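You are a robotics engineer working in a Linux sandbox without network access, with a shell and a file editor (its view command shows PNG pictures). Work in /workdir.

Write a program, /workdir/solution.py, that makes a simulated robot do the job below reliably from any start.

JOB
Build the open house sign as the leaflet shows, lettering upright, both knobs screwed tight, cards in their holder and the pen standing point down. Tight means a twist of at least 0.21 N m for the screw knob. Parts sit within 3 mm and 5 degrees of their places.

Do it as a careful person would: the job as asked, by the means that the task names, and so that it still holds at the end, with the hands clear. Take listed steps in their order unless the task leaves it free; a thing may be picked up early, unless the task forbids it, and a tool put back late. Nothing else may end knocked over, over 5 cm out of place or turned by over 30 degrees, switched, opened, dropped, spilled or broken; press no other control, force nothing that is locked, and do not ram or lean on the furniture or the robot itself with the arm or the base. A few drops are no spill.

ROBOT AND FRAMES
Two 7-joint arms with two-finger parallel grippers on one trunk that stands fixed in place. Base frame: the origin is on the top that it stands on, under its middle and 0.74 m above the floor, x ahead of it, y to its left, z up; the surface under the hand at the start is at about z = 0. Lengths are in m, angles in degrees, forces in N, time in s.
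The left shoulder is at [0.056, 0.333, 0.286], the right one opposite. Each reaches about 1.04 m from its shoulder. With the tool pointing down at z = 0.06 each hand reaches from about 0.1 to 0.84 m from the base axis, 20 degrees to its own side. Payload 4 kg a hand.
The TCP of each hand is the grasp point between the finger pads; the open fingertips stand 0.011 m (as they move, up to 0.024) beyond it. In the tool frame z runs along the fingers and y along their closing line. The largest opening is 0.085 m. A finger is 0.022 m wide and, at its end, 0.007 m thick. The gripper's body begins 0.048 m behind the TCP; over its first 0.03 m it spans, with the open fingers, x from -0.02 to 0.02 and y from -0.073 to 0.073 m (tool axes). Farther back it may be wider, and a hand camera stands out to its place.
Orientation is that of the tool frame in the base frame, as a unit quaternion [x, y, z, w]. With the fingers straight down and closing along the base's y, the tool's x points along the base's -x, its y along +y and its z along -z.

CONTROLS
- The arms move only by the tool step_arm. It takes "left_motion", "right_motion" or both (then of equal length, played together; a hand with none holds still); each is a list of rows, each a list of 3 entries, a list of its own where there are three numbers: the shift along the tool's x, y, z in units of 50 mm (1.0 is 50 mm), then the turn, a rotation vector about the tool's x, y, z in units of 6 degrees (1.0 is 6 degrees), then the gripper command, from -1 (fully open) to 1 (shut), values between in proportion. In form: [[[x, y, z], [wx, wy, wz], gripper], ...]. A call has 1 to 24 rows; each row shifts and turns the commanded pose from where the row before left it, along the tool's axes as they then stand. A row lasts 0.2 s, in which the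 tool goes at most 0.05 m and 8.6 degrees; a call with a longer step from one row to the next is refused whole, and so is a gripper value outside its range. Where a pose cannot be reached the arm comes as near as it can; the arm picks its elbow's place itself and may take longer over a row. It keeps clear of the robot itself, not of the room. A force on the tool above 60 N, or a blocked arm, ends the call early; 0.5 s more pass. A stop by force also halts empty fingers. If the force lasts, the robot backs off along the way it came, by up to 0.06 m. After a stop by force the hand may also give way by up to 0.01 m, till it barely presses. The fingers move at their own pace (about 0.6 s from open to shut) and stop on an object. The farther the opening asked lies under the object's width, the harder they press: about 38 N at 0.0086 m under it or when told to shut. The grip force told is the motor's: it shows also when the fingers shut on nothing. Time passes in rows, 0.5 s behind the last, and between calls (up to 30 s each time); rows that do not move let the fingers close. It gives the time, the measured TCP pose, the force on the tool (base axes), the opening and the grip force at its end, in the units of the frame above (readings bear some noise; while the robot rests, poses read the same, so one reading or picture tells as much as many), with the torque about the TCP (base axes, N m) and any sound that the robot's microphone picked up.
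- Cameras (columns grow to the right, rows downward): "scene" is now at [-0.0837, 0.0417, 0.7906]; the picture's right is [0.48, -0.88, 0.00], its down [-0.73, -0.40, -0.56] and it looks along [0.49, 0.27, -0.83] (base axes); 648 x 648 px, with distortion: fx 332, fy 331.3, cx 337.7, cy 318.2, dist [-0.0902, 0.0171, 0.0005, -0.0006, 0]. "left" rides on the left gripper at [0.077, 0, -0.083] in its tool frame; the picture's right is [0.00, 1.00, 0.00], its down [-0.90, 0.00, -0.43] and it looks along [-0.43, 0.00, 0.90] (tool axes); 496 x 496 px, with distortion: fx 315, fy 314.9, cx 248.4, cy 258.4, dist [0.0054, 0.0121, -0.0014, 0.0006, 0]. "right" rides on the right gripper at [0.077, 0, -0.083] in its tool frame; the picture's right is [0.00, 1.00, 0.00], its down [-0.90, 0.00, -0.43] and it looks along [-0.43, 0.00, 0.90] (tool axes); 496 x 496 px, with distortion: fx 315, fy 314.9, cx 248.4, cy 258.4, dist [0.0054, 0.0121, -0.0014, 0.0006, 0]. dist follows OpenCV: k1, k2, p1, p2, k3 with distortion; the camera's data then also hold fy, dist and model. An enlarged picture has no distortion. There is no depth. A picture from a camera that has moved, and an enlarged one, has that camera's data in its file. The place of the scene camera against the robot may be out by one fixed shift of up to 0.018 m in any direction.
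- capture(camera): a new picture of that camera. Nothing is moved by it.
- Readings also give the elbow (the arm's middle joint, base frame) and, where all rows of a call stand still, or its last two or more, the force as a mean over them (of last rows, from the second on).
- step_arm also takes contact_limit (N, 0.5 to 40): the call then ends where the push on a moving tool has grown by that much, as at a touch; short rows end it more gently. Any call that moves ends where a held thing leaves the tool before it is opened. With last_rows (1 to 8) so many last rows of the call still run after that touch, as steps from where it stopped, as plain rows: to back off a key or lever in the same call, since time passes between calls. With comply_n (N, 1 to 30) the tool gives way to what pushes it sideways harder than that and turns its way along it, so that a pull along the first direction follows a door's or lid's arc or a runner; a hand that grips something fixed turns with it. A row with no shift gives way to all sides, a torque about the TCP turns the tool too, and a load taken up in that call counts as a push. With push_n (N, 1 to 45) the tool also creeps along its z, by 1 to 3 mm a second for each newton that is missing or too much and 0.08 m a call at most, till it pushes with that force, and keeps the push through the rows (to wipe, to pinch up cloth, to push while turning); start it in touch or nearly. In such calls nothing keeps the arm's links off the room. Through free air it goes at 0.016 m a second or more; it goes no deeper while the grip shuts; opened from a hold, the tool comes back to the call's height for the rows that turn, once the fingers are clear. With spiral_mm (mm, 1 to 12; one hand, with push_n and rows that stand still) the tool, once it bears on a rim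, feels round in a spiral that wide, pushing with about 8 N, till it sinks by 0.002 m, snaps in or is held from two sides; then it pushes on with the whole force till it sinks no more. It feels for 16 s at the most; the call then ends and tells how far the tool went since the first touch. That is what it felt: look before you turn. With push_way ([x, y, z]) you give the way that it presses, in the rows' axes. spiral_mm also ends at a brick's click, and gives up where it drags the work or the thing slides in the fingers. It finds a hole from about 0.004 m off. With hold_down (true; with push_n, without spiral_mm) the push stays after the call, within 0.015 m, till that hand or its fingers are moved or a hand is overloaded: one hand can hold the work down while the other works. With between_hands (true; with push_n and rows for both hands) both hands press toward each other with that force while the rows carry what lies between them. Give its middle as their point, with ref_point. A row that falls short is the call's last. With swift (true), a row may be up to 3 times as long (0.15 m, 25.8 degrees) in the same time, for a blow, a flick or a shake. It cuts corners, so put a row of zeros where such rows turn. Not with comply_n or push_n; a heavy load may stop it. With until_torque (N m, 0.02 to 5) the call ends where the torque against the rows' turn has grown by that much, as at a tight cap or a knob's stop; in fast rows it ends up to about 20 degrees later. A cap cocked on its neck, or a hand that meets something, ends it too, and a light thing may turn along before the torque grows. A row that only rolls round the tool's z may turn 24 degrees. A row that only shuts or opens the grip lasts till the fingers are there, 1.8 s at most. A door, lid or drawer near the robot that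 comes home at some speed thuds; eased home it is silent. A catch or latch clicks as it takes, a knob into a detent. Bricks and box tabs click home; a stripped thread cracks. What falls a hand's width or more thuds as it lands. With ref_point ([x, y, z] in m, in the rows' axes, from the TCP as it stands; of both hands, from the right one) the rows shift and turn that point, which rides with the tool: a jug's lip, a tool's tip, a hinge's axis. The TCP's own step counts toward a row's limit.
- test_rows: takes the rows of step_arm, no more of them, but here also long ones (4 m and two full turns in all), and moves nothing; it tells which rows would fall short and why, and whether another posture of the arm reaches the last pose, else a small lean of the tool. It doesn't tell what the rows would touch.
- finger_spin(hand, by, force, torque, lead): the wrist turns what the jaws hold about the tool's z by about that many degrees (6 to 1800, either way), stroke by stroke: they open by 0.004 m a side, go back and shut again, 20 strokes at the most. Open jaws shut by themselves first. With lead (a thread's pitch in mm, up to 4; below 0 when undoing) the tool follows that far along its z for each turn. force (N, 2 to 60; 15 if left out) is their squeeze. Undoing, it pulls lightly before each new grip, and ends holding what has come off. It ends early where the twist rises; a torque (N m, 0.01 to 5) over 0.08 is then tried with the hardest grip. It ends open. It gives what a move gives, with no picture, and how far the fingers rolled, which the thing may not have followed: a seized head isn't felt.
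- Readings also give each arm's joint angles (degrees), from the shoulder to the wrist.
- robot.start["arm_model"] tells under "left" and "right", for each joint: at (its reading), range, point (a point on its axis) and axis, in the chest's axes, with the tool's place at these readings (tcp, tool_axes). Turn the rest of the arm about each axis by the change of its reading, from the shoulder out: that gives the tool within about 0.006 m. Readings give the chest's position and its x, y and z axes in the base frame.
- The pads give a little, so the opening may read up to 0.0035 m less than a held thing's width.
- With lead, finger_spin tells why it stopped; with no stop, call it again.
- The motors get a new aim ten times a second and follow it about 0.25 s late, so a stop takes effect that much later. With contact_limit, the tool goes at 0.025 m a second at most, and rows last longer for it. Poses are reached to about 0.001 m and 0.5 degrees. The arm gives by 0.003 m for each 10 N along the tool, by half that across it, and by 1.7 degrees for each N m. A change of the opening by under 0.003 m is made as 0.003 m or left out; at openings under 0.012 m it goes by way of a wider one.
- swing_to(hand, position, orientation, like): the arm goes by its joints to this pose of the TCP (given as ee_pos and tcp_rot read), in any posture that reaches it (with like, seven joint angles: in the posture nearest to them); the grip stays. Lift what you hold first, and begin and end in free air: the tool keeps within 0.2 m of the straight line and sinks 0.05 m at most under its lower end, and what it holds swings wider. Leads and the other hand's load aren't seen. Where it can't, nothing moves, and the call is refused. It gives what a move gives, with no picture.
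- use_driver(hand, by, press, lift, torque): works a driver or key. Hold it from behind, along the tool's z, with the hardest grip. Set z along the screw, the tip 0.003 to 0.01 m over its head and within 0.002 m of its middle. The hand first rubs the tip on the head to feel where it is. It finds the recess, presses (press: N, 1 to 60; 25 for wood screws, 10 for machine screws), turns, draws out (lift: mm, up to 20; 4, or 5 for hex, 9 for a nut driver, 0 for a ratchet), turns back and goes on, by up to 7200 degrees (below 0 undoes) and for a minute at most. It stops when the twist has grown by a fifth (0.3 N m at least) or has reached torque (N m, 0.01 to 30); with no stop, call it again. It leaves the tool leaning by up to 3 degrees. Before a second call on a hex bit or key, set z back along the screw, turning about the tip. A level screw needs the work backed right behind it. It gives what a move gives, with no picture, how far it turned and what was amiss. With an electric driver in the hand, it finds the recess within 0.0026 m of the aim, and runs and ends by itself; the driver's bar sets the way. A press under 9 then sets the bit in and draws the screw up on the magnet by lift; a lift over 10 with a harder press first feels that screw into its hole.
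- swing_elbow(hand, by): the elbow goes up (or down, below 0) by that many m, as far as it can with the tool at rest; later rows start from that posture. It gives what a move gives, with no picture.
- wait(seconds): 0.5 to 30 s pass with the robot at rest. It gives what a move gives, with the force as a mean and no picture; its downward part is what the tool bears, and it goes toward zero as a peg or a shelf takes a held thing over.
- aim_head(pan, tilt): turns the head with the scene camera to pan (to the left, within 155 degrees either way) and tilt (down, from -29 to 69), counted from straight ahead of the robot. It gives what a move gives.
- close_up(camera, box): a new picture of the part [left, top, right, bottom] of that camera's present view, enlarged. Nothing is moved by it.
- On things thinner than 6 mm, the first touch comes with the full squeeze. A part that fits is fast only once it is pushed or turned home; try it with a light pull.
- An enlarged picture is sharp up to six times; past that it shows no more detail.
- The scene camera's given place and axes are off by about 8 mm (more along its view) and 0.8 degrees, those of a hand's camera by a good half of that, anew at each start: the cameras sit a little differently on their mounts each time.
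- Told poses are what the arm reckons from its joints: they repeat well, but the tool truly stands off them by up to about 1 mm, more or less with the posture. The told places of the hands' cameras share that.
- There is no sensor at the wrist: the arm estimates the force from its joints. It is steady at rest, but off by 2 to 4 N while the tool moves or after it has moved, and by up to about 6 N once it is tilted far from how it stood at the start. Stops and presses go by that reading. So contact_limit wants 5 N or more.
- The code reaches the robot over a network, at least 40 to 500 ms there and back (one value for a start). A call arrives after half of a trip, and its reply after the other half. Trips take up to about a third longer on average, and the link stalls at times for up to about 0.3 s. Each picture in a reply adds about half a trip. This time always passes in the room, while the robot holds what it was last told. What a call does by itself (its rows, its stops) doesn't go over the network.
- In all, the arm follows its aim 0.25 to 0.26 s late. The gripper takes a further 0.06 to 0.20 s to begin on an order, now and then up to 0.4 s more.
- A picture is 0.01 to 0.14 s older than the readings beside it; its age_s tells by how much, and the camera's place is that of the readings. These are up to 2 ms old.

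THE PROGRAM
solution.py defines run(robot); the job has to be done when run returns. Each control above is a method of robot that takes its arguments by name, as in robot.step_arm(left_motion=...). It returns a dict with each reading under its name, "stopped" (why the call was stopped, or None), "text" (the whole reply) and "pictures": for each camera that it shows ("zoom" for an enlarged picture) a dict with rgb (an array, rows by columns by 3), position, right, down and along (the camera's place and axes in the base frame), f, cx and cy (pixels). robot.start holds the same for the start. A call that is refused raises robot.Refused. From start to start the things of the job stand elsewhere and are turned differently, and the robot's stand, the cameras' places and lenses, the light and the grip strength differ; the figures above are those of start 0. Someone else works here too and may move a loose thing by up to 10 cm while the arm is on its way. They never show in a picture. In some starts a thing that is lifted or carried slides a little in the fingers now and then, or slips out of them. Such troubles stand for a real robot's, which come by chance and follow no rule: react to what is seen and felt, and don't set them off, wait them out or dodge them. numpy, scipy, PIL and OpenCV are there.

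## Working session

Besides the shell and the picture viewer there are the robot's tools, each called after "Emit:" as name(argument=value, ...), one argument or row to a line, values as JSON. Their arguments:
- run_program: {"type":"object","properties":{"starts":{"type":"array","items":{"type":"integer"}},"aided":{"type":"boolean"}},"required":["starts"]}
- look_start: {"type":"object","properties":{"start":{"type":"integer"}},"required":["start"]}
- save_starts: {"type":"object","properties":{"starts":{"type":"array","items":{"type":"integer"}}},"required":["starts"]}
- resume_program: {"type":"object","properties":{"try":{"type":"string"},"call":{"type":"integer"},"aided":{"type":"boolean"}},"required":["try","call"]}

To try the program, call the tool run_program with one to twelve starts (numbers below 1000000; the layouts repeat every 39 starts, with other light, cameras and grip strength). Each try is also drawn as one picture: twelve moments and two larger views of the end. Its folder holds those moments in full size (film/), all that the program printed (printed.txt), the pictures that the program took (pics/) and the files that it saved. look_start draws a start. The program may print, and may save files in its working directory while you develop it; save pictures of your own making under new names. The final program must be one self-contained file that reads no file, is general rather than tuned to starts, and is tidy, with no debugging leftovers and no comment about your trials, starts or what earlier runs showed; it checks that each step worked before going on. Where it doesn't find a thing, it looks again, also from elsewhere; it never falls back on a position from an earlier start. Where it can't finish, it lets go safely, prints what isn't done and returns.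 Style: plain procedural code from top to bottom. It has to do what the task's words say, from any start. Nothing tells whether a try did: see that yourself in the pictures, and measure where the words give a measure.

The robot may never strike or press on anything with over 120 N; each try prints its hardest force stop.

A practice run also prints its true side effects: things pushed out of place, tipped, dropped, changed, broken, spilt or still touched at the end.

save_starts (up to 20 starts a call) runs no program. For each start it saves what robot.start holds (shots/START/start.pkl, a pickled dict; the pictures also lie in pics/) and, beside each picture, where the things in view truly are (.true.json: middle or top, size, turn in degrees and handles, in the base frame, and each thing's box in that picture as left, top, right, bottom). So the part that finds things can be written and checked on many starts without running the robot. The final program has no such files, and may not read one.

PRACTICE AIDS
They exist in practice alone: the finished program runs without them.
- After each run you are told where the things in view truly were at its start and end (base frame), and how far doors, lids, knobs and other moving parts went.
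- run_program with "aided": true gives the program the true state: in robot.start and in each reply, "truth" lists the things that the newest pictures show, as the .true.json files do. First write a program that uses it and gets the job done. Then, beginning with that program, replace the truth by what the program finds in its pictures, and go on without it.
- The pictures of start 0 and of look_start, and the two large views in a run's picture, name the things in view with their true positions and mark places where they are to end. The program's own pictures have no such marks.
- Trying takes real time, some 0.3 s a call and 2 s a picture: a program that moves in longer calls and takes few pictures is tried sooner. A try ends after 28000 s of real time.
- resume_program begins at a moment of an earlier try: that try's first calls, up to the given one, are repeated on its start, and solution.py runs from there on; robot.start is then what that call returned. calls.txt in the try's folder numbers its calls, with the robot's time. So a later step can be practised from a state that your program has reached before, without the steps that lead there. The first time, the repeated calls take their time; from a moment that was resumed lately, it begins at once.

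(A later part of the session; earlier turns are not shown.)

```bash
cd /workdir && cat src/d_parts.py src/c_arm.py
```

```text
# ---------------------------------------------------------------- the parts of the kit
# Each part's frame has z up and y along the sign, as the part stands in the finished sign.

MAT_TOP, ROOM_ROUND_MAT = 0.008, 0.225
POST_X, POST_Y, POST_HEIGHT, STUD_TOP = 0.035, 0.098, 0.148, 0.167
RECESS, PEN_HOLE = (-0.03, 0.04, -0.007), (-0.03, -0.075, -0.018)
KNOB_SHAPE = [(0.0109, 0), (0.0109, 0.0124), (0.0147, 0.016), (0.0147, 0.028), (0.0102, 0.0344), (0.005, 0.0369)]
KNOB_TILTS = 0, 25, 65, 90, 102, 124, 157
PEN_SHAPE = [(0.0035, 0), (0.0055, 0.003), (0.0055, 0.028), (0.0055, 0.12), (0.004, 0.128)]
UPRIGHT, ON_FACE, ON_END = [np.eye(4)], [turn(Y, 90)], [turn(X, 90)]
HALF_TURNS = [np.eye(4), turn(Z, 180)]
ALL_ROUND = [turn(Z, a) for a in range(0, 360, 15)]
SKEWS = [0, 7, -7, 15, -15, 24, -24, 34, -34, 45, -45]
BLOCK_SKEWS = [(a, 0, 0.0007 * abs(a), 0.035 - 0.0005 * abs(a) if a else 1) for a in SKEWS]


def grid(*axes):
    return np.stack(np.meshgrid(*axes, indexing='ij'), -1).reshape(-1, len(axes))


def steps(first, last, step):
    return np.linspace(first, last, int(np.ceil((last - first) / step - 1e-6)) + 1)


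def skeleton(solids, spacing):
    """Points along the edges of solids."""
    points = []
    for S, half in solids:
        inner = grid(*(steps(-h, h, spacing) for h in half))
        points.append(apply(S, inner[(np.abs(inner) > half - 1e-9).sum(1) >= 2]))
    return np.vstack(points)


def face_points(S, half):
    """Points well within the faces of a solid."""
    shares = grid(*[[-1, -0.7, -0.25, 0.25, 0.7, 1]] * 3)
    return apply(S, shares[(np.abs(shares) == 1).sum(1) == 1] * half)


def ways_to_grip(lo, hi, axis, points, leans, enough, seats=((0, 0, 0),)):
    """Tool poses that close across one axis of the box lo..hi, with one of its points at one of the tool's seats.

    Gives the poses, their widths, and their pad areas on the box as a share of what is enough."""
    lo, hi, across = np.array(lo), np.array(hi), np.eye(3)[axis]
    way = -Z if axis < 2 else X
    square = frame(R=np.c_[np.cross(across, way), across, way])
    attitudes = [turn(across, a) @ square @ flip @ inv(frame(seat))
                 for a in leans for flip in HALF_TURNS for seat in seats]
    poses = np.array([shifted(T, p + across * ((lo + hi) / 2 - p)) for p in points for T in attitudes])
    width = hi[axis] - lo[axis]
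    pad = grid(steps(-0.01, 0.01, 0.002), [0], fingertip(width) - steps(0.001, 0.037, 0.002))
    spots = pad @ poses[:, :3, :3].transpose(0, 2, 1) + poses[:, None, :3, 3]
    hold = ((spots > lo) & (spots < hi)).all(2).sum(1) * 4e-6 / enough
    return poses[hold > 0.6], np.full((hold > 0.6).sum(), width), hold[hold > 0.6]


def make_kind(colour, hull, edges=None, cores=None, outline=None, grips=(), **more):
    """All that is known of a kind of part.

    hull: boxes that hold it, the main one first; cores: boxes within it; outline: the box that it looks like;
    twins: turns that leave it the same; lookalikes: turns that leave its outline nearly the same;
    lies: how it may be found; rests: how it may be put down; rack: the boxes of the rack that it comes in;
    stands: how it may be put in that rack; bare: spots between its letters that would be on letters upside down;
    groove: rows of spots beside, in and beside it; tenon: spots over that; marks: spots of another colour;
    lumps: its convex pieces; bias: how much upright poses are favoured;
    mouth: the edges by which other parts are lined up with it; sharpness: the share of its edges that can show;
    slides: shifts after which some of its edges lie on others;
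    skews: how far closing fingers may turn and tip it, how much wider they open for that, how far off its middle."""
    hull = [solid(*box) for box in hull]
    kind = dict(colour=colour, hull=hull, middle=hull[0][0][:3, 3], skin=skeleton(hull, 0.016),
                cores=hull if cores is None else [solid(*box) for box in cores],
                outline=solid(*outline) if outline else hull[0],
                edges=np.vstack(edges or [box_edges(S[:3, 3] - half, S[:3, 3] + half) for S, half in hull]),
                twins=UPRIGHT, lookalikes=UPRIGHT, lies=UPRIGHT, rests=[], rack=[], marks=[], lumps=[],
                stands=UPRIGHT, bare=[], groove=[], bias=0.0, sharpness=1.0, skews=[(0, 0, 0, 1)])
    half = kind['outline'][1]
    slides = np.outer(np.arange(0.004, max(0.45 * half.max(), 0.007), 0.004), np.eye(3)[np.argmax(half)])
    kind.update({'mouth': kind['edges'], 'slides': [0 * X, *slides, *-slides], **more})
    kind['paint'] = [(colour, face_points(*kind['outline']))] + kind['marks']
    if grips:
        poses, widths, holds = (np.concatenate(each) for each in zip(*(ways_to_grip(*grip) for grip in grips)))
        fits = clearance(poses, balls_at(widths + 0.007), hull, -1) > 0.002
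        poses, widths, holds = poses[fits], widths[fits], holds[fits]
        sights = (kind['skin'] - (poses @ MOUNT)[:, None, :3, 3]) @ (poses @ MOUNT)[:, :3, :3]
        unseen = (sights[..., 1] < -0.77 * sights[..., 2]).any(1)
        aside = norm((poses[:, :3, 3] + 0.006 * poses[:, :3, 2] - kind['middle'])[:, :2])
        kind.update(grasps=poses, widths=widths, asides=aside,
                    costs=12 * np.maximum(1 - holds, 0) ** 2 + 1.5 * unseen + (aside / 0.035) ** 2)
    return kind


def base_kind():
    body = [-0.065, -0.125, -0.026], [0.065, 0.125, 0]
    holes = [rectangle(POST_X, y, 0.0073, 0.0073) for y in (-POST_Y, POST_Y)]
    holes += [circle(*PEN_HOLE[:2], 0.006), rectangle(*RECESS[:2], 0.014, 0.051)]
    (near, right), _, (far, left), _ = holes[-1]
    cores = [(body[0], [0.065, 0.125, RECESS[2]]), (body[0], [near, 0.125, 0]), (body[0], [0.065, right, 0]),
             ([far, -0.125, -0.026], body[1]), ([-0.065, left, -0.026], body[1])]
    return make_kind('walnut', [body], [box_edges(*body)] + [rim_edges(hole, 0) for hole in holes], cores,
                     lookalikes=HALF_TURNS)


def leaflet_kind():
    kind = make_kind('white', [([-0.001, -0.21, 0], [0.001, 0.21, 0.31])], lies=[turn(Y, 31)])
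    prop = solid([-0.001, -0.21, -0.27], [0.001, 0.21, 0], frame([0, 0, 0.31]) @ turn(Y, -38))
    kind['hull'] = kind['hull'] + [prop]
    kind['skin'] = skeleton(kind['hull'], 0.05)
    return kind


def post_kind():
    body = [-0.01, -0.01, 0], [0.01, 0.01, POST_HEIGHT]
    tenon = [-0.007, -0.007, -0.018], [0.007, 0.007, 0]
    stud = [-0.004, -0.004, POST_HEIGHT], [0.004, 0.004, STUD_TOP]
    box = box_edges(*body)
    notched = (box[:, [1, 2, 4, 5]] == [0.01, POST_HEIGHT] * 2).all(1)
    notch = [(-0.01, 0.01), (-0.005, 0.01), (-0.005, 0.004), (0.005, 0.004), (0.005, 0.01), (0.01, 0.01)]
    edges = np.vstack([
        box[~notched], rim_edges(notch, POST_HEIGHT)[:-1], box_edges([-0.007, -0.007, -0.016], tenon[1]),
        unpainted(lathe_edges([(0.004, POST_HEIGHT), (0.004, STUD_TOP - 0.002), (0.003, STUD_TOP)], [2], 16)),
        [np.r_[x, 0.01, 0, x, 0.01, POST_HEIGHT - 0.01, Y, Y, 0, 0] for x in (-0.0036, 0.0036)]])
    upper, lower = np.outer([0.13, 0.115, 0.1, 0.085], Z), np.outer([0.06, 0.035, 0.012], Z)
    on_tenon = grid([0.01], [-0.003, 0.003], [-0.013, -0.009, -0.005])
    pad_ends = 3.2e-4, np.outer([0.018, 0.021, 0.0235], Z)
    ways = [(upper, range(-90, 91, 15), 5e-4), (upper, [-90, -75, -60, -45, -35, 35, 45, 60, 75, 90], *pad_ends),
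            (lower, [-110, -90, -70, 70, 90, 110], *pad_ends)]
    return make_kind('white', [body, tenon, stud], [edges],
                     [body, ([-0.0028, -0.0028, POST_HEIGHT], [0.0028, 0.0028, STUD_TOP - 0.0005])],
                     ([-0.01, -0.01, -0.016], body[1]), [(*body, axis, *way) for axis in (0, 1) for way in ways],
                     lookalikes=ALL_ROUND[::2] + [T @ turn(X, 180) for T in ALL_ROUND[::6]],
                     lies=[frame(0.002 * Z)] + ON_FACE, rests=ON_FACE,
                     tenon=np.vstack([apply(T, on_tenon) for T in ALL_ROUND[::6]]),
                     groove=[grid([-0.0072, 0, 0.0072], [0.01], steps(0.02, 0.13, 0.01)),
                             grid([-0.0075, 0, 0.0075], [0.007, 0.008, 0.009], [POST_HEIGHT])],
                     stands=ALL_ROUND[::6], mouth=edges[edges[:, [2, 5]].min(1) >= POST_HEIGHT],
                     rack=[solid([-0.014, -0.014, -0.018], [0.014, 0.014, 0])])


def panel_kind(colour, height, sunk, bare):
    """A panel goes in by its faces. One that has fallen flat is taken by its edges and stood on end in its rack."""
    body = [-0.003, -0.093, 0], [0.003, 0.093, height]
    points = grid([0], steps(-0.024, 0.024, 0.006), height + steps(-0.006, 0.015, 0.003))
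    along, steep = steps(-0.072, 0.072, 0.024), np.array([-54, -45, -36, 0, 36, 45, 54])
    grips = [(*body, 0, points, range(-24, 25, 3), 4e-4),
             (*body, 0, grid([0], along, height + np.array([0.002, 0.008, 0.011])), steep, 3e-4),
             (*body, 0, grid([0], along, [-0.002, -0.008, -0.011]), 180 + steep, 3e-4)]
    if height < WIDEST:
        corners = grid([-0.011, 0.011], [0], [fingertip(height)])
        grips.append((*body, 2, grid([-0.001, 0.001], along, [0]), [*steep, *180 + steep], 1.6e-5, corners))
    on_end = [frame([0, y, 0.093]) @ turn(X, tip) @ facing @ frame(-height / 2 * Z)
              for y in (-0.05, 0, 0.05) for tip in (90, -90) for facing in HALF_TURNS]
    front = np.c_[np.full(len(bare), -0.003), np.array(bare) / 1000]
    return make_kind(colour, [body], grips=grips, lies=UPRIGHT + ON_FACE + ON_END, stands=HALF_TURNS + on_end,
                     rests=[turn(Y, 90), turn(Y, -90)], lookalikes=[turn(Y, a) for a in (0, -25, 25, -50, 50)],
                     bare=np.vstack([front, front * [-1, -1, 1]]), rack=[solid([-0.011, -0.1, 0], [0.011, 0.1, sunk])])


def rail_kind():
    body = [-0.011, -0.118, 0], [0.011, 0.118, 0.01]
    holes = [rim_edges(circle(0, y, 0.0049), 0.01) for y in (-POST_Y, POST_Y)]
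    points = grid([0], [-0.09, -0.06, *steps(-0.024, 0.024, 0.006), 0.06, 0.09], steps(0.006, 0.027, 0.003))
    return make_kind('white', [body], [box_edges(*body)] + holes,
                     grips=[(*body, 0, points, range(-24, 1, 6), 2.2e-4)], twins=HALF_TURNS,
                     lies=[frame(0.012 * Z)] + UPRIGHT, rests=UPRIGHT, lookalikes=[np.eye(4), turn(Y, 90)],
                     rack=[solid([-0.021, y - 0.006, -0.012], [0.021, y + 0.006, 0]) for y in (-0.059, 0.059)])


def knob_kind():
    band = [-0.015, -0.0025, 0.0155], [0.015, 0.0025, 0.0285]
    seats = grid([-0.005, 0, 0.005], [0], [0.005, 0.009, 0.013, 0.017])
    rings = [np.c_[circle(0, 0, r, 12), np.full(12, z)] for r, z in KNOB_SHAPE]
    edges = [lathe_edges(KNOB_SHAPE, [0])] + [rim_edges(circle(0, 0, 0.0041), 0, -Z)] * 3  # the hole counts thrice
    return make_kind('brass', [([-0.015, -0.015, 0], [0.015, 0.015, 0.0373])], edges,
                     [([-0.0075, -0.0075, 0], [0.0075, 0.0075, 0.034]), ([-0.01, -0.01, 0.016], [0.01, 0.01, 0.028])],
                     ([-0.0105, -0.0105, 0.005], [0.0105, 0.0105, 0.033]),
                     [(*band, 0, [0.022 * Z], steps(-180, 0, 7.5), 5.5e-5, seats),
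                      ([-0.004, -0.004, 0], [0.004, 0.004, 0.037], 2, [0 * Z], [0], 9e-5, seats)],
                     twins=ALL_ROUND, rests=UPRIGHT + ON_END, sharpness=0.75,
                     lumps=[np.vstack(rings[:2]), np.vstack(rings[1:])],
                     skews=[(a, tip, 0.0001 * np.hypot(a, tip), 1) for tip in (0, 20, -20) for a in SKEWS])


def block_grips(body):
    """Grips by the faces from above or below, and by the upper and lower edge for a block that lies on a face."""
    height, along = body[1][2], steps(-0.048, 0.048, 0.008)
    off_face = np.outer([-1, 1], body[1][0] + np.array([0.004, 0.009, 0.011, 0.013])).ravel()
    return [(*body, 0, grid([0], along, steps(height - 0.021, height + 0.009, 0.005)), steps(-75, 0, 7.5), 3.5e-4),
            (*body, 0, grid([0], along[::2], [-0.003, 0.005]), [-150, -135, -120], 3.5e-4),
            (*body, 2, grid(off_face, along, [0]), [-45, -30, 0, 30, 45, 135, 150, 180, 210, 225], 1.7e-4)]


def holder_kind():
    body = [-0.013, -0.05, 0], [0.013, 0.05, 0.028]
    return make_kind('black', [body], [box_edges(*body), rim_edges(rectangle(0, 0, 0.0081, 0.046), 0.028)],
                     grips=block_grips(body), bias=0.1, skews=BLOCK_SKEWS, twins=HALF_TURNS,
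                     slides=grid([0, -0.005, 0.005], [0, -0.005, 0.005], [0]), sharpness=0.9,
                     lies=UPRIGHT + ON_END, rests=UPRIGHT + ON_END,
                     lookalikes=[turn(Y, a) for a in (0, -12, 12, -25, 25, 90, 180, 270)])


def cards_kind():
    body = [-0.007, -0.0445, 0], [0.007, 0.0445, 0.051]
    stripe = [np.r_[side * 0.007, -0.0445, 0.047, side * 0.007, 0.0445, 0.047, side * X, side * X, 0, 0]
              for side in (-1, 1)]
    return make_kind('white or teal', [body], [box_edges(*body), stripe], grips=block_grips(body), twins=HALF_TURNS,
                     skews=BLOCK_SKEWS, lies=UPRIGHT + ON_FACE + ON_END, rests=UPRIGHT + ON_FACE + ON_END,
                     lookalikes=[np.eye(4), turn(Y, 10), turn(Y, -10), turn(X, 180)],
                     marks=[('teal', grid([-0.007, 0.007], steps(-0.04, 0.04, 0.01), [0.049]))])


def pen_kind():
    barrel = [-0.0055, -0.002, 0.03], [0.0055, 0.002, 0.118]
    return make_kind('teal', [([-0.0055, -0.0055, 0], [0.0055, 0.0055, 0.128])],
                     [unpainted(lathe_edges(PEN_SHAPE[:3], [], 24)), lathe_edges(PEN_SHAPE[2:], [2], 24)],
                     [([-0.0038, -0.0038, 0.003], [0.0038, 0.0038, 0.12])],
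                     ([-0.004, -0.004, 0.028], [0.004, 0.004, 0.126]),
                     [(*barrel, 0, grid([0], [0], [0.095, 0.11]), steps(-90, 0, 7.5), 9e-5,
                       grid([0], [0], [0.006, 0.014])),
                      (*barrel, 0, grid([0], [0], [0.065, 0.08, 0.095]), [-90, -55, -45, -35], 4e-5,
                       grid([-0.008, 0, 0.008], [0], [0.0205, 0.022]))],
                     twins=ALL_ROUND, lies=UPRIGHT + ON_END, rests=ON_END, lookalikes=[np.eye(4), turn(X, 180)],
                     rack=[solid([-0.012, -0.012, 0], [0.012, 0.012, 0.022])])


def make_kit():
    """The things of the job, in the order in which they are looked for."""
    post, knob = post_kind(), knob_kind()
    red = panel_kind('red', 0.086, 0.03, [(-62, 60), (-61, 43), (-43, 43), (5, 59)])
    green = panel_kind('green', 0.03, 0.013, [(-49, 20), (-40, 9), (-4, 15), (-3, 10), (-3, 20), (29, 9), (60, 11)])
    blue = panel_kind('blue', 0.03, 0.013, [(-58, 18), (-54, 10), (-39, 10), (-27, 15), (-24, 20), (-9, 11), (-9, 16)])
    return {'mat': make_kind('grey', [([-0.14, -0.36, 0], [0.14, 0.36, MAT_TOP])]), 'base': base_kind(),
            'leaflet': leaflet_kind(), 'red panel': red, 'green strip': green, 'blue strip': blue,
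            'pen': pen_kind(), 'rail': rail_kind(), 'first post': post, 'second post': post,
            'first knob': knob, 'second knob': knob, 'holder': holder_kind(), 'cards': cards_kind()}

# ---------------------------------------------------------------- the arm's shape and reach

SHOULDER = np.array([0.06, 0.33, 0.286])
UPPER_ARM, FOREARM, HAND, SIDESTEP = 0.4208, 0.3143, 0.3095, 0.0246
JOINT_LOW = np.array([-150, -60, 10, -105, 8, -165])
JOINT_HIGH = np.array([100, 100, 144.5, 105, 112, 165])
DOWN = turn(Y, 180)
MOUNT = frame([0.077, 0, -0.0827]) @ turn(Z, 90) @ turn(X, -25.5)
WIDEST = 0.0853
# the left arm's foot with the room that the robot keeps round it, and the head's mast
ROBOT_BODY = [solid([-0.0152, -0.0568, 0], [0.0152, 0.0568, 0.34], frame([0.0615, 0.332, 0]) @ turn(Z, a))
              for a in range(0, 180, 30)] + [solid([-0.05, -0.045, 0], [0.06, 0.045, 0.9])]
RIGHT_ARM = [solid([0, -0.6, 0], [0.22, -0.27, 0.8]), solid([0, -0.6, 0.38], [0.6, -0.42, 0.8])]


def fingertip(width):
    """How far the fingers end beyond the TCP."""
    return np.sqrt(0.0575 ** 2 - (width / 2 - 0.0057) ** 2) - 0.033


def chain(a, b, count, xs, radius):
    """Balls along a finger's link from a to b (both given as y, z)."""
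    return [(x, y, z, radius) for y, z in np.linspace(a, b, count) for x in xs]


def hand_balls(width):
    """The gripper, its camera and the wrist as balls (x, y, z, radius) in the tool's frame."""
    w, tip = width / 2, fingertip(width)
    crank = 0.8 * (1 - width / WIDEST)
    knuckle = (0.0306 + 0.0317 * np.cos(crank - 0.12), -0.0835 + 0.0317 * np.sin(crank - 0.12))
    joint = (w + 0.0257, tip - 0.052)
    finger = (chain((w, tip), (w + 0.0065, tip), 2, (-0.011, 0, 0.011), 0)
              + chain((w + 0.0033, tip - 0.007), (w + 0.0033, tip - 0.034), 4, (-0.0077, 0.0077), 0.0033)
              + chain((w + 0.008, tip - 0.011), (w + 0.008, tip - 0.035), 3, (-0.003, 0.003), 0.005)
              + chain((w + 0.016, tip - 0.044), joint, 2, (0,), 0.008)
              + chain(joint, knuckle, 5, (0,), 0.0075)
              + chain((0.046, -0.08), (0.046, -0.08), 1, (0,), 0.012)
              + chain((w + 0.0085, tip - 0.0445), (0.0132, -0.0775), 3, (-0.0135, 0.0135), 0.006))
    side = finger + [(-0.015, 0.022, -0.08, 0.016), (0.015, 0.022, -0.08, 0.016), (0.058, 0.025, -0.175, 0.025)]
    middle = ([(0, 0, -0.1, 0.038), (0.083, 0, -0.097, 0.021), (0.055, 0, -0.112, 0.014),
               (-0.04, 0, -0.105, 0.02), (-0.04, 0, -0.128, 0.02)]
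              + [(0, 0, z, 0.046) for z in (-0.135, -0.17, -0.21, -0.25)] + [(0, 0, -HAND, 0.06)])
    return np.vstack([side, np.array(side) * [1, -1, 1, 1], middle])


HAND_BALLS = np.array([hand_balls(mm / 1000) for mm in range(86)], np.float32)


def balls_at(width):
    return HAND_BALLS[np.clip(np.round(np.asarray(width) * 1000).astype(int), 0, 85)]


def clearance(tools, balls, solids, floor=0.0):
    """The least gap (up to 0.04 m) between the balls and the table or the solids, for each pose of the tool."""
    tools = tools.astype(np.float32)
    centres = balls[..., :3].astype(np.float32) @ tools[:, :3, :3].transpose(0, 2, 1) + tools[:, None, :3, 3]
    radii = np.broadcast_to(balls[..., 3], centres.shape[:2])
    least = np.minimum((centres[..., 2] - radii).min(1) - floor, 0.04)
    lo, hi = centres.min(0) - radii[0, :, None] - 0.04, centres.max(0) + radii[0, :, None] + 0.04
    for S, half in solids:
        span = np.abs(S[:3, :3]) @ half
        near = ((lo < S[:3, 3] + span) & (hi > S[:3, 3] - span)).all(1)
        if near.any():
            q = np.abs((centres[:, near] - np.float32(S[:3, 3])) @ np.float32(S[:3, :3])) - np.float32(half)
            outside = np.maximum(q, 0)
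            gaps = np.sqrt(np.einsum('nki,nki->nk', outside, outside)) - radii[:, near]
            least = np.minimum(least, np.where(gaps > 0, gaps, -1).min(1))
    return least


def turns(axis, degrees):
    return Rotation.from_rotvec(np.radians(degrees)[:, None] * axis).as_matrix()


def joints_for(tools):
    """Angles of joints 1, 2, 4, 5, 6 and 7 for poses of the tool, with the elbow up and joint 3 at zero."""
    x, y, h = (tools[:, :3, 3] - HAND * tools[:, :3, 2] - SHOULDER).T
    r = np.sqrt(np.maximum(x * x + y * y - SIDESTEP ** 2, 1e-6))
    d = np.hypot(r, h)
    lift = np.arccos(np.clip((UPPER_ARM ** 2 + d * d - FOREARM ** 2) / (2 * UPPER_ARM * d), -1, 1))
    bend = np.arccos(np.clip((d * d - UPPER_ARM ** 2 - FOREARM ** 2) / (2 * UPPER_ARM * FOREARM), -1, 1))
    j1, j2, j4 = np.degrees([np.arctan2(SIDESTEP, r) - np.arctan2(y, x), np.arctan2(r, h) - lift, bend])
    W = turns(Y, -j2 - j4) @ turns(Z, j1) @ tools[:, :3, :3]
    j5, j6, j7 = np.degrees([np.arctan2(W[:, 1, 2], W[:, 0, 2]), np.arccos(np.clip(W[:, 2, 2], -1, 1)),
                             np.arctan2(-W[:, 2, 1], W[:, 2, 0])])
    return np.c_[j1, j2, j4, j5, j6, j7]


def tools_for(joints):
    j1, j2, j4, j5, j6, j7 = joints.T
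    plane = turns(Z, -j1)
    upper, fore = plane @ turns(Y, j2), plane @ turns(Y, j2 + j4)
    tools = np.tile(np.eye(4), (len(joints), 1, 1))
    tools[:, :3, :3] = fore @ turns(Z, j5) @ turns(Y, j6) @ turns(Z, j7 + 180)
    tools[:, :3, 3] = (SHOULDER + SIDESTEP * plane[:, :, 1] + UPPER_ARM * upper[:, :, 2] + FOREARM * fore[:, :, 2]
                       + HAND * tools[:, :3, 2])
    return tools


def strain(tools):
    """Zero for poses that the arm reaches with ease, more near its limits, infinite beyond them."""
    joints = joints_for(tools)
    spare = np.minimum(joints - JOINT_LOW, JOINT_HIGH - joints) / [20, 20, 7, 30, 15, 25]
    return np.where(spare.min(1) < 0, np.inf, (np.maximum(1 - spare, 0) ** 2).sum(1))
```

```bash
cd /workdir && cat src/e_move.py; grep -h "w30 " runs/0[23]*/log.txt | wc -l; for d in runs/0[23]*; do awk -v d=$d '/ plan .*strip.* w30 /{p=$0} / grip 0.000 ->/{ if(p!=""){ split(p,a,"tool"); print d, substr(a[2],1,75), $3,$4,$5,$6,$7; p=""} } / plan /{ if($0 !~ /w30 /) p=""}' $d/log.txt 2>/dev/null; done
```

```text
# ---------------------------------------------------------------- moving the left arm

# robot, readings, aim (the commanded pose), opening, load (a part's name and its pose in the tool's frame),
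# way out (the poses that lead from a tight place into free air)
hand = {}
# by name: kind, pose (None while unknown), the solids of its rack, and how far the work on it has come
things = {}
# solids for whatever else stands on the table
clutter = []


class Trouble(Exception):
    """A step did not work."""


class NoGrip(Trouble):
    """A part lies where the fingers cannot get at it."""


class NotFound(Trouble):
    """A part was looked for everywhere and not seen."""


def tool_pose(side='left'):
    readings = hand['readings']
    return frame(readings[side + '_ee_pos'], Rotation.from_quat(readings[side + '_tcp_rot']).as_matrix())


def grip_width():
    return hand['readings']['left_grip_width']


def rows_along(start, path, grip, pace=0.04):
    rows = []
    for goal in path:
        shift, spin = goal[:3, 3] - start[:3, 3], offset(inv(start) @ goal)[3:]
        count = int(max(1, np.ceil(norm(shift) / pace), np.ceil(norm(spin) / 7.5)))
        for i in range(count):
            axes = (start @ nudge(np.r_[0, 0, 0, spin * i / count]))[:3, :3]
            rows.append([(axes.T @ shift / count / 0.05).tolist(), (spin / count / 6).tolist(), grip])
        start = goal
    return rows


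def grip_command():
    return float(np.clip(1 - 2 * hand['opening'] / WIDEST, -1, 1))


def follow(path, pace=0.04, **options):
    """Takes the tool through the poses. Gives why it was stopped, or None."""
    rows = rows_along(hand['aim'], path, grip_command(), pace)
    for i in range(0, len(rows), 24):
        hand['readings'] = hand['robot'].step_arm(left_motion=rows[i:i + 24], **options)
        stopped = hand['readings']['stopped']
        if stopped:
            settle()
            hand['aim'] = tool_pose()
            return stopped
    hand['aim'] = path[-1]
    return None


def move(path, **options):
    """Like follow, where the whole way has to be free."""
    stopped = follow(path, **options)
    if stopped:
        raise Trouble('the arm was stopped: ' + stopped)
    miss = offset(inv(path[-1]) @ tool_pose())
    if norm(miss[:3]) > 0.006 or norm(miss[3:]) > 2:
        raise Trouble('the arm fell short of its aim')


def settle():
    hand['readings'] = hand['robot'].wait(seconds=0.5)


def set_opening(width):
    """Opens or shuts the fingers, and gives the opening that they reach."""
    hand['opening'] = min(width, WIDEST)
    follow([hand['aim']])
    return grip_width()


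def walls():
    """The table stands in a corner: solids beyond the mat's far side and beyond its left end."""
    if things['mat']['pose'] is None:
        return []
    x, y = body_points('mat')[:, :2].max(0) + ROOM_ROUND_MAT
    return [solid([x + 0.025, -2, 0], [2, 2, 2]), solid([-2, y, 0], [2, 2, 2])]


def obstacles(*leave_out):
    """The solids that the hand has to keep clear of."""
    return ROBOT_BODY + RIGHT_ARM + walls() + clutter + racks() + hulls(*leave_out)


def carried_balls():
    """The hand with what it holds; if it is empty, with the fingers as they are and as they are about to be."""
    if not hand['load']:
        return np.vstack(balls_at([grip_width(), hand['opening']]))
    name, within = hand['load']
    points = apply(within, things[name]['kind']['skin'])
    return np.vstack([balls_at(grip_width()), np.c_[points, np.full(len(points), 0.001)]])


def raised(T, z):
    return shifted(T, Z * max(z - T[2, 3], 0))


def lifted(T, z):
    """The pose raised toward a height, as far as the wrist can keep the tool's attitude."""
    poses = np.array([raised(T, height) for height in steps(T[2, 3], max(z, T[2, 3]), 0.01)])
    joints = joints_for(poses)
    easy = (joints[:, 4] < 114) & (joints[:, 2] > 8) & (joints[:, 2] < 145) & (np.abs(joints[:, 3]) < 120)
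    return poses[max(np.argmin(np.r_[easy, False]) - 1, 0)]


def route(goal):
    """The lowest clear way to a pose: straight up, across by the joints, in an arch if need be, straight down.

    Near its ends it may have less room than in between."""
    start, balls = hand['aim'], carried_balls()
    solids = obstacles(hand['load'] and hand['load'][0])
    best, best_gap = None, 0.003
    for arch, crest in [(0, 0.5), *grid([12, 24, 36], [0.5, 0.15, 0.85])]:
        for z in steps(min(start[2, 3], goal[2, 3], 0.55), 0.56, 0.015):
            ends = np.array([lifted(start, z), lifted(goal, z)])
            joints = joints_for(ends)
            length = max(np.abs(joints[1] - joints[0]).max() / 2, 100 * norm(ends[1, :3, 3] - ends[0, :3, 3]))
            joints = np.linspace(*joints, 2 + int(length + 2 * arch))
            joints[:, 1] -= np.interp(np.linspace(0, 1, len(joints)), [0, crest, 1], [0, arch, 0])
            across = tools_for(joints)
            from_ends = np.minimum(*[np.arange(len(across))[::way] for way in (1, -1)])
            gap = np.min(clearance(across, balls, solids) / np.clip(0.3 + 0.1 * from_ends, 0, 1))
            if gap > best_gap + 0.0002 * arch and np.allclose(across[[0, -1]], ends, atol=1e-4):
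                best, best_gap = [ends[0], *across[3:-2:3], ends[1]], gap
            if best_gap > 0.02:
                return best
        if best is not None and best_gap > 0.02 - 0.0006 * arch:
            break
    if best is None:
        raise Trouble('there is no clear way for the arm')
    return best


def square_elbow():
    """Brings the elbow back over the arm's line, which keeps the wrist's joints where they were planned."""
    j1, j2, j4, j5, j6, j7 = joints_for(hand['aim'][None])[0].tolist()
    room = clearance(hand['aim'][None], carried_balls(), obstacles(hand['load'] and hand['load'][0]))[0]
    if abs(hand['readings']['left_joint angles'][2]) > 20 and room > 0.02:
        try:
            hand['readings'] = hand['robot'].swing_to(
                hand='left', position=hand['aim'][:3, 3].tolist(), like=[j1, j2, 0, j4, j5, j6, j7],
                orientation=Rotation.from_matrix(hand['aim'][:3, :3]).as_quat().tolist())
        except hand['robot'].Refused:
            pass


def travel(goal):
    path = route(goal)
    if path[0][2, 3] > hand['aim'][2, 3] + 0.002:
        move(path[:1])
    move(path[1:])
    square_elbow()
    if goal[2, 3] < hand['aim'][2, 3] - 0.0001:
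        move([goal], pace=0.03)


def park_right_arm():
    """Lifts the right hand, then swings it off to its own side."""
    start, shoulder = tool_pose('right'), SHOULDER * [1, -1, 1]
    swings = np.linspace(0, -25 - heading(start[:3, 3] - shoulder), 9)
    rows = rows_along(start, [about(shoulder, turn(Z, swing)) @ raised(start, 0.42) for swing in swings], -1)
    for i in range(0, len(rows), 24):
        hand['readings'] = hand['robot'].step_arm(right_motion=rows[i:i + 24])
690
runs/027_start123  (0.294 0.616 0.053 lean 48 cam -83) grasp [24.7  5.1 15. ] w30  to [0.26,  grip 0.000 -> 0.0299 24.8
runs/027_start126  (0.190 0.741 0.039 lean 29 cam 176) grasp [24.7  5.1 15. ] w30  to [0.261, grip 0.000 -> 0.0299 32.9
runs/034_start286  (0.286 0.719 0.034 lean 5 cam 90) grasp [-24.7  13.   15. ] w30  to [0.278 grip 0.000 -> 0.0000 19.9
runs/034_start286  (0.296 0.740 0.032 lean 5 cam -94) grasp [-24.7  35.   15. ] w30  to [0.29 grip 0.000 -> 0.0000 16.8
runs/034_start286  (0.306 0.740 0.032 lean 6 cam 80) grasp [-24.7  35.   15. ] w30  to [0.278 grip 0.000 -> 0.0000 21.5
runs/034_start286  (0.309 0.726 0.036 lean 36 cam 64) grasp [-24.7  18.9  15. ] w30  to [0.26 grip 0.000 -> 0.0000 21.7
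runs/034_start286  (0.289 0.722 0.033 lean 4 cam -89) grasp [-24.7  11.   15. ] w30  to [0.29 grip 0.000 -> 0.0000 17.4
runs/034_start286  (0.286 0.723 0.034 lean 4 cam 91) grasp [-24.7  11.   15. ] w30  to [0.278 grip 0.000 -> 0.0000 16.8
runs/034_start286  (0.291 0.723 0.034 lean 5 cam -91) grasp [-24.7  11.   15. ] w30  to [0.29 grip 0.000 -> 0.0000 17.1
runs/034_start286  (0.304 0.725 0.033 lean 6 cam 79) grasp [-24.7  13.   15. ] w30  to [0.278 grip 0.000 -> 0.0000 21.6
runs/034_start302  (0.236 0.732 0.036 lean 0 cam 90) grasp [24.7 59.  15. ] w30  to [0.226, 0 grip 0.000 -> 0.0000 20.7
runs/034_start302  (0.233 0.732 0.036 lean 0 cam -89) grasp [24.7 59.  15. ] w30  to [0.226,  grip 0.000 -> 0.0000 21.4
runs/034_start302  (0.233 0.731 0.036 lean 0 cam 91) grasp [24.7 59.  15. ] w30  to [0.294, 0 grip 0.000 -> 0.0000 23.8
runs/034_start302  (0.231 0.731 0.036 lean 0 cam -88) grasp [24.7 59.  15. ] w30  to [0.226,  grip 0.000 -> 0.0000 25.2
runs/034_start302  (0.231 0.731 0.036 lean 0 cam 92) grasp [24.7 59.  15. ] w30  to [0.294, 0 grip 0.000 -> 0.0000 23.6
runs/034_start302  (0.228 0.730 0.036 lean 1 cam -87) grasp [24.7 59.  15. ] w30  to [0.226,  grip 0.000 -> 0.0000 24.9
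runs/034_start302  (0.233 0.732 0.036 lean 0 cam 90) grasp [24.7 59.  15. ] w30  to [0.294, 0 grip 0.000 -> 0.0000 21.3
runs/034_start302  (0.227 0.733 0.036 lean 0 cam -88) grasp [24.7 59.  15. ] w30  to [0.226,  grip 0.000 -> 0.0000 23.2
runs/034_start302  (0.225 0.733 0.036 lean 0 cam 94) grasp [24.7 59.  15. ] w30  to [0.214, 0 grip 0.000 -> 0.0000 24.6
runs/034_start309  (0.326 0.464 0.082 lean 19 cam 88) grasp [24.7 18.9 15. ] w30  to [0.325,  grip 0.000 -> 0.0300 23.7
```

```bash
cd /workdir && grep -n "=== bring\|NOT IN PLACE\|TROUBLE" runs/034_start259/log.txt | cut -c1-170 | head -60
```

```text
80: 64 164.7 === bring first knob
196:163 320.4 === bring second knob
350:320 580.2 === bring first post
386:353 650.7 === bring second post
418:386 701.8 NOT IN PLACE second post [ 1.6  1.8  1.9 -0.1  0.2 -0.2]
445:408 741.1 NOT IN PLACE second post [ 1.5  1.5  2.4 -0.1  0.3 -0.5]
482:446 804.2 NOT IN PLACE second post [ 1.7  1.2  2.2 -0.   0.2 -0.5]
518:476 843.6 NOT IN PLACE second post [ 1.7  1.5  2.4 -0.1  0.3 -0.6]
537:498 881.8 NOT IN PLACE second post [ 1.1  1.1  2.2  0.   0.2 -0.3]
608:559 978.4 NOT IN PLACE second post [ 1.1  1.7  2.1 -0.   0.3  0. ]
628:581 1024.5 === bring green strip
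671:625 1104.5 === bring red panel
704:663 1169.4 NOT IN PLACE red panel [-0.6  1.9 -4.3 -0.4  1.5 -0.9]
726:691 1212.5 NOT IN PLACE red panel [ 0.8  6.6 -4.4 -0.4  0.5 -0.5]
754:719 1266.3 NOT IN PLACE red panel [ 1.8  5.8 -4.7 -0.4  0.4 -0.5]
779:747 1314.6 NOT IN PLACE red panel [ 1.3  7.7 -5.  -0.3  0.7 -0.6]
807:775 1367.0 NOT IN PLACE red panel [-0.7 -4.9 -4.4 -0.4  1.8 -0.8]
835:803 1419.8 NOT IN PLACE red panel [ 1.5  8.7 -4.6 -0.3  0.5 -0.3]
863:831 1471.8 NOT IN PLACE red panel [ 1.8  8.2 -4.6 -0.3  0.5 -0.3]
890:858 1523.3 NOT IN PLACE red panel [ 0.3 -4.3 -4.9 -0.4  1.4 -0.7]
956:916 1634.8 NOT IN PLACE red panel [-0.4 -0.5 -4.4 -0.4  1.8 -0.7]
978:944 1677.7 NOT IN PLACE red panel [-0.2  3.1 -4.5 -0.4  1.5 -0.5]
1006:972 1725.8 NOT IN PLACE red panel [ 0.8  7.  -4.5 -0.4  0.6 -0.6]
1034:1000 1775.1 TROUBLE in bring : the red panel is not in its place
```

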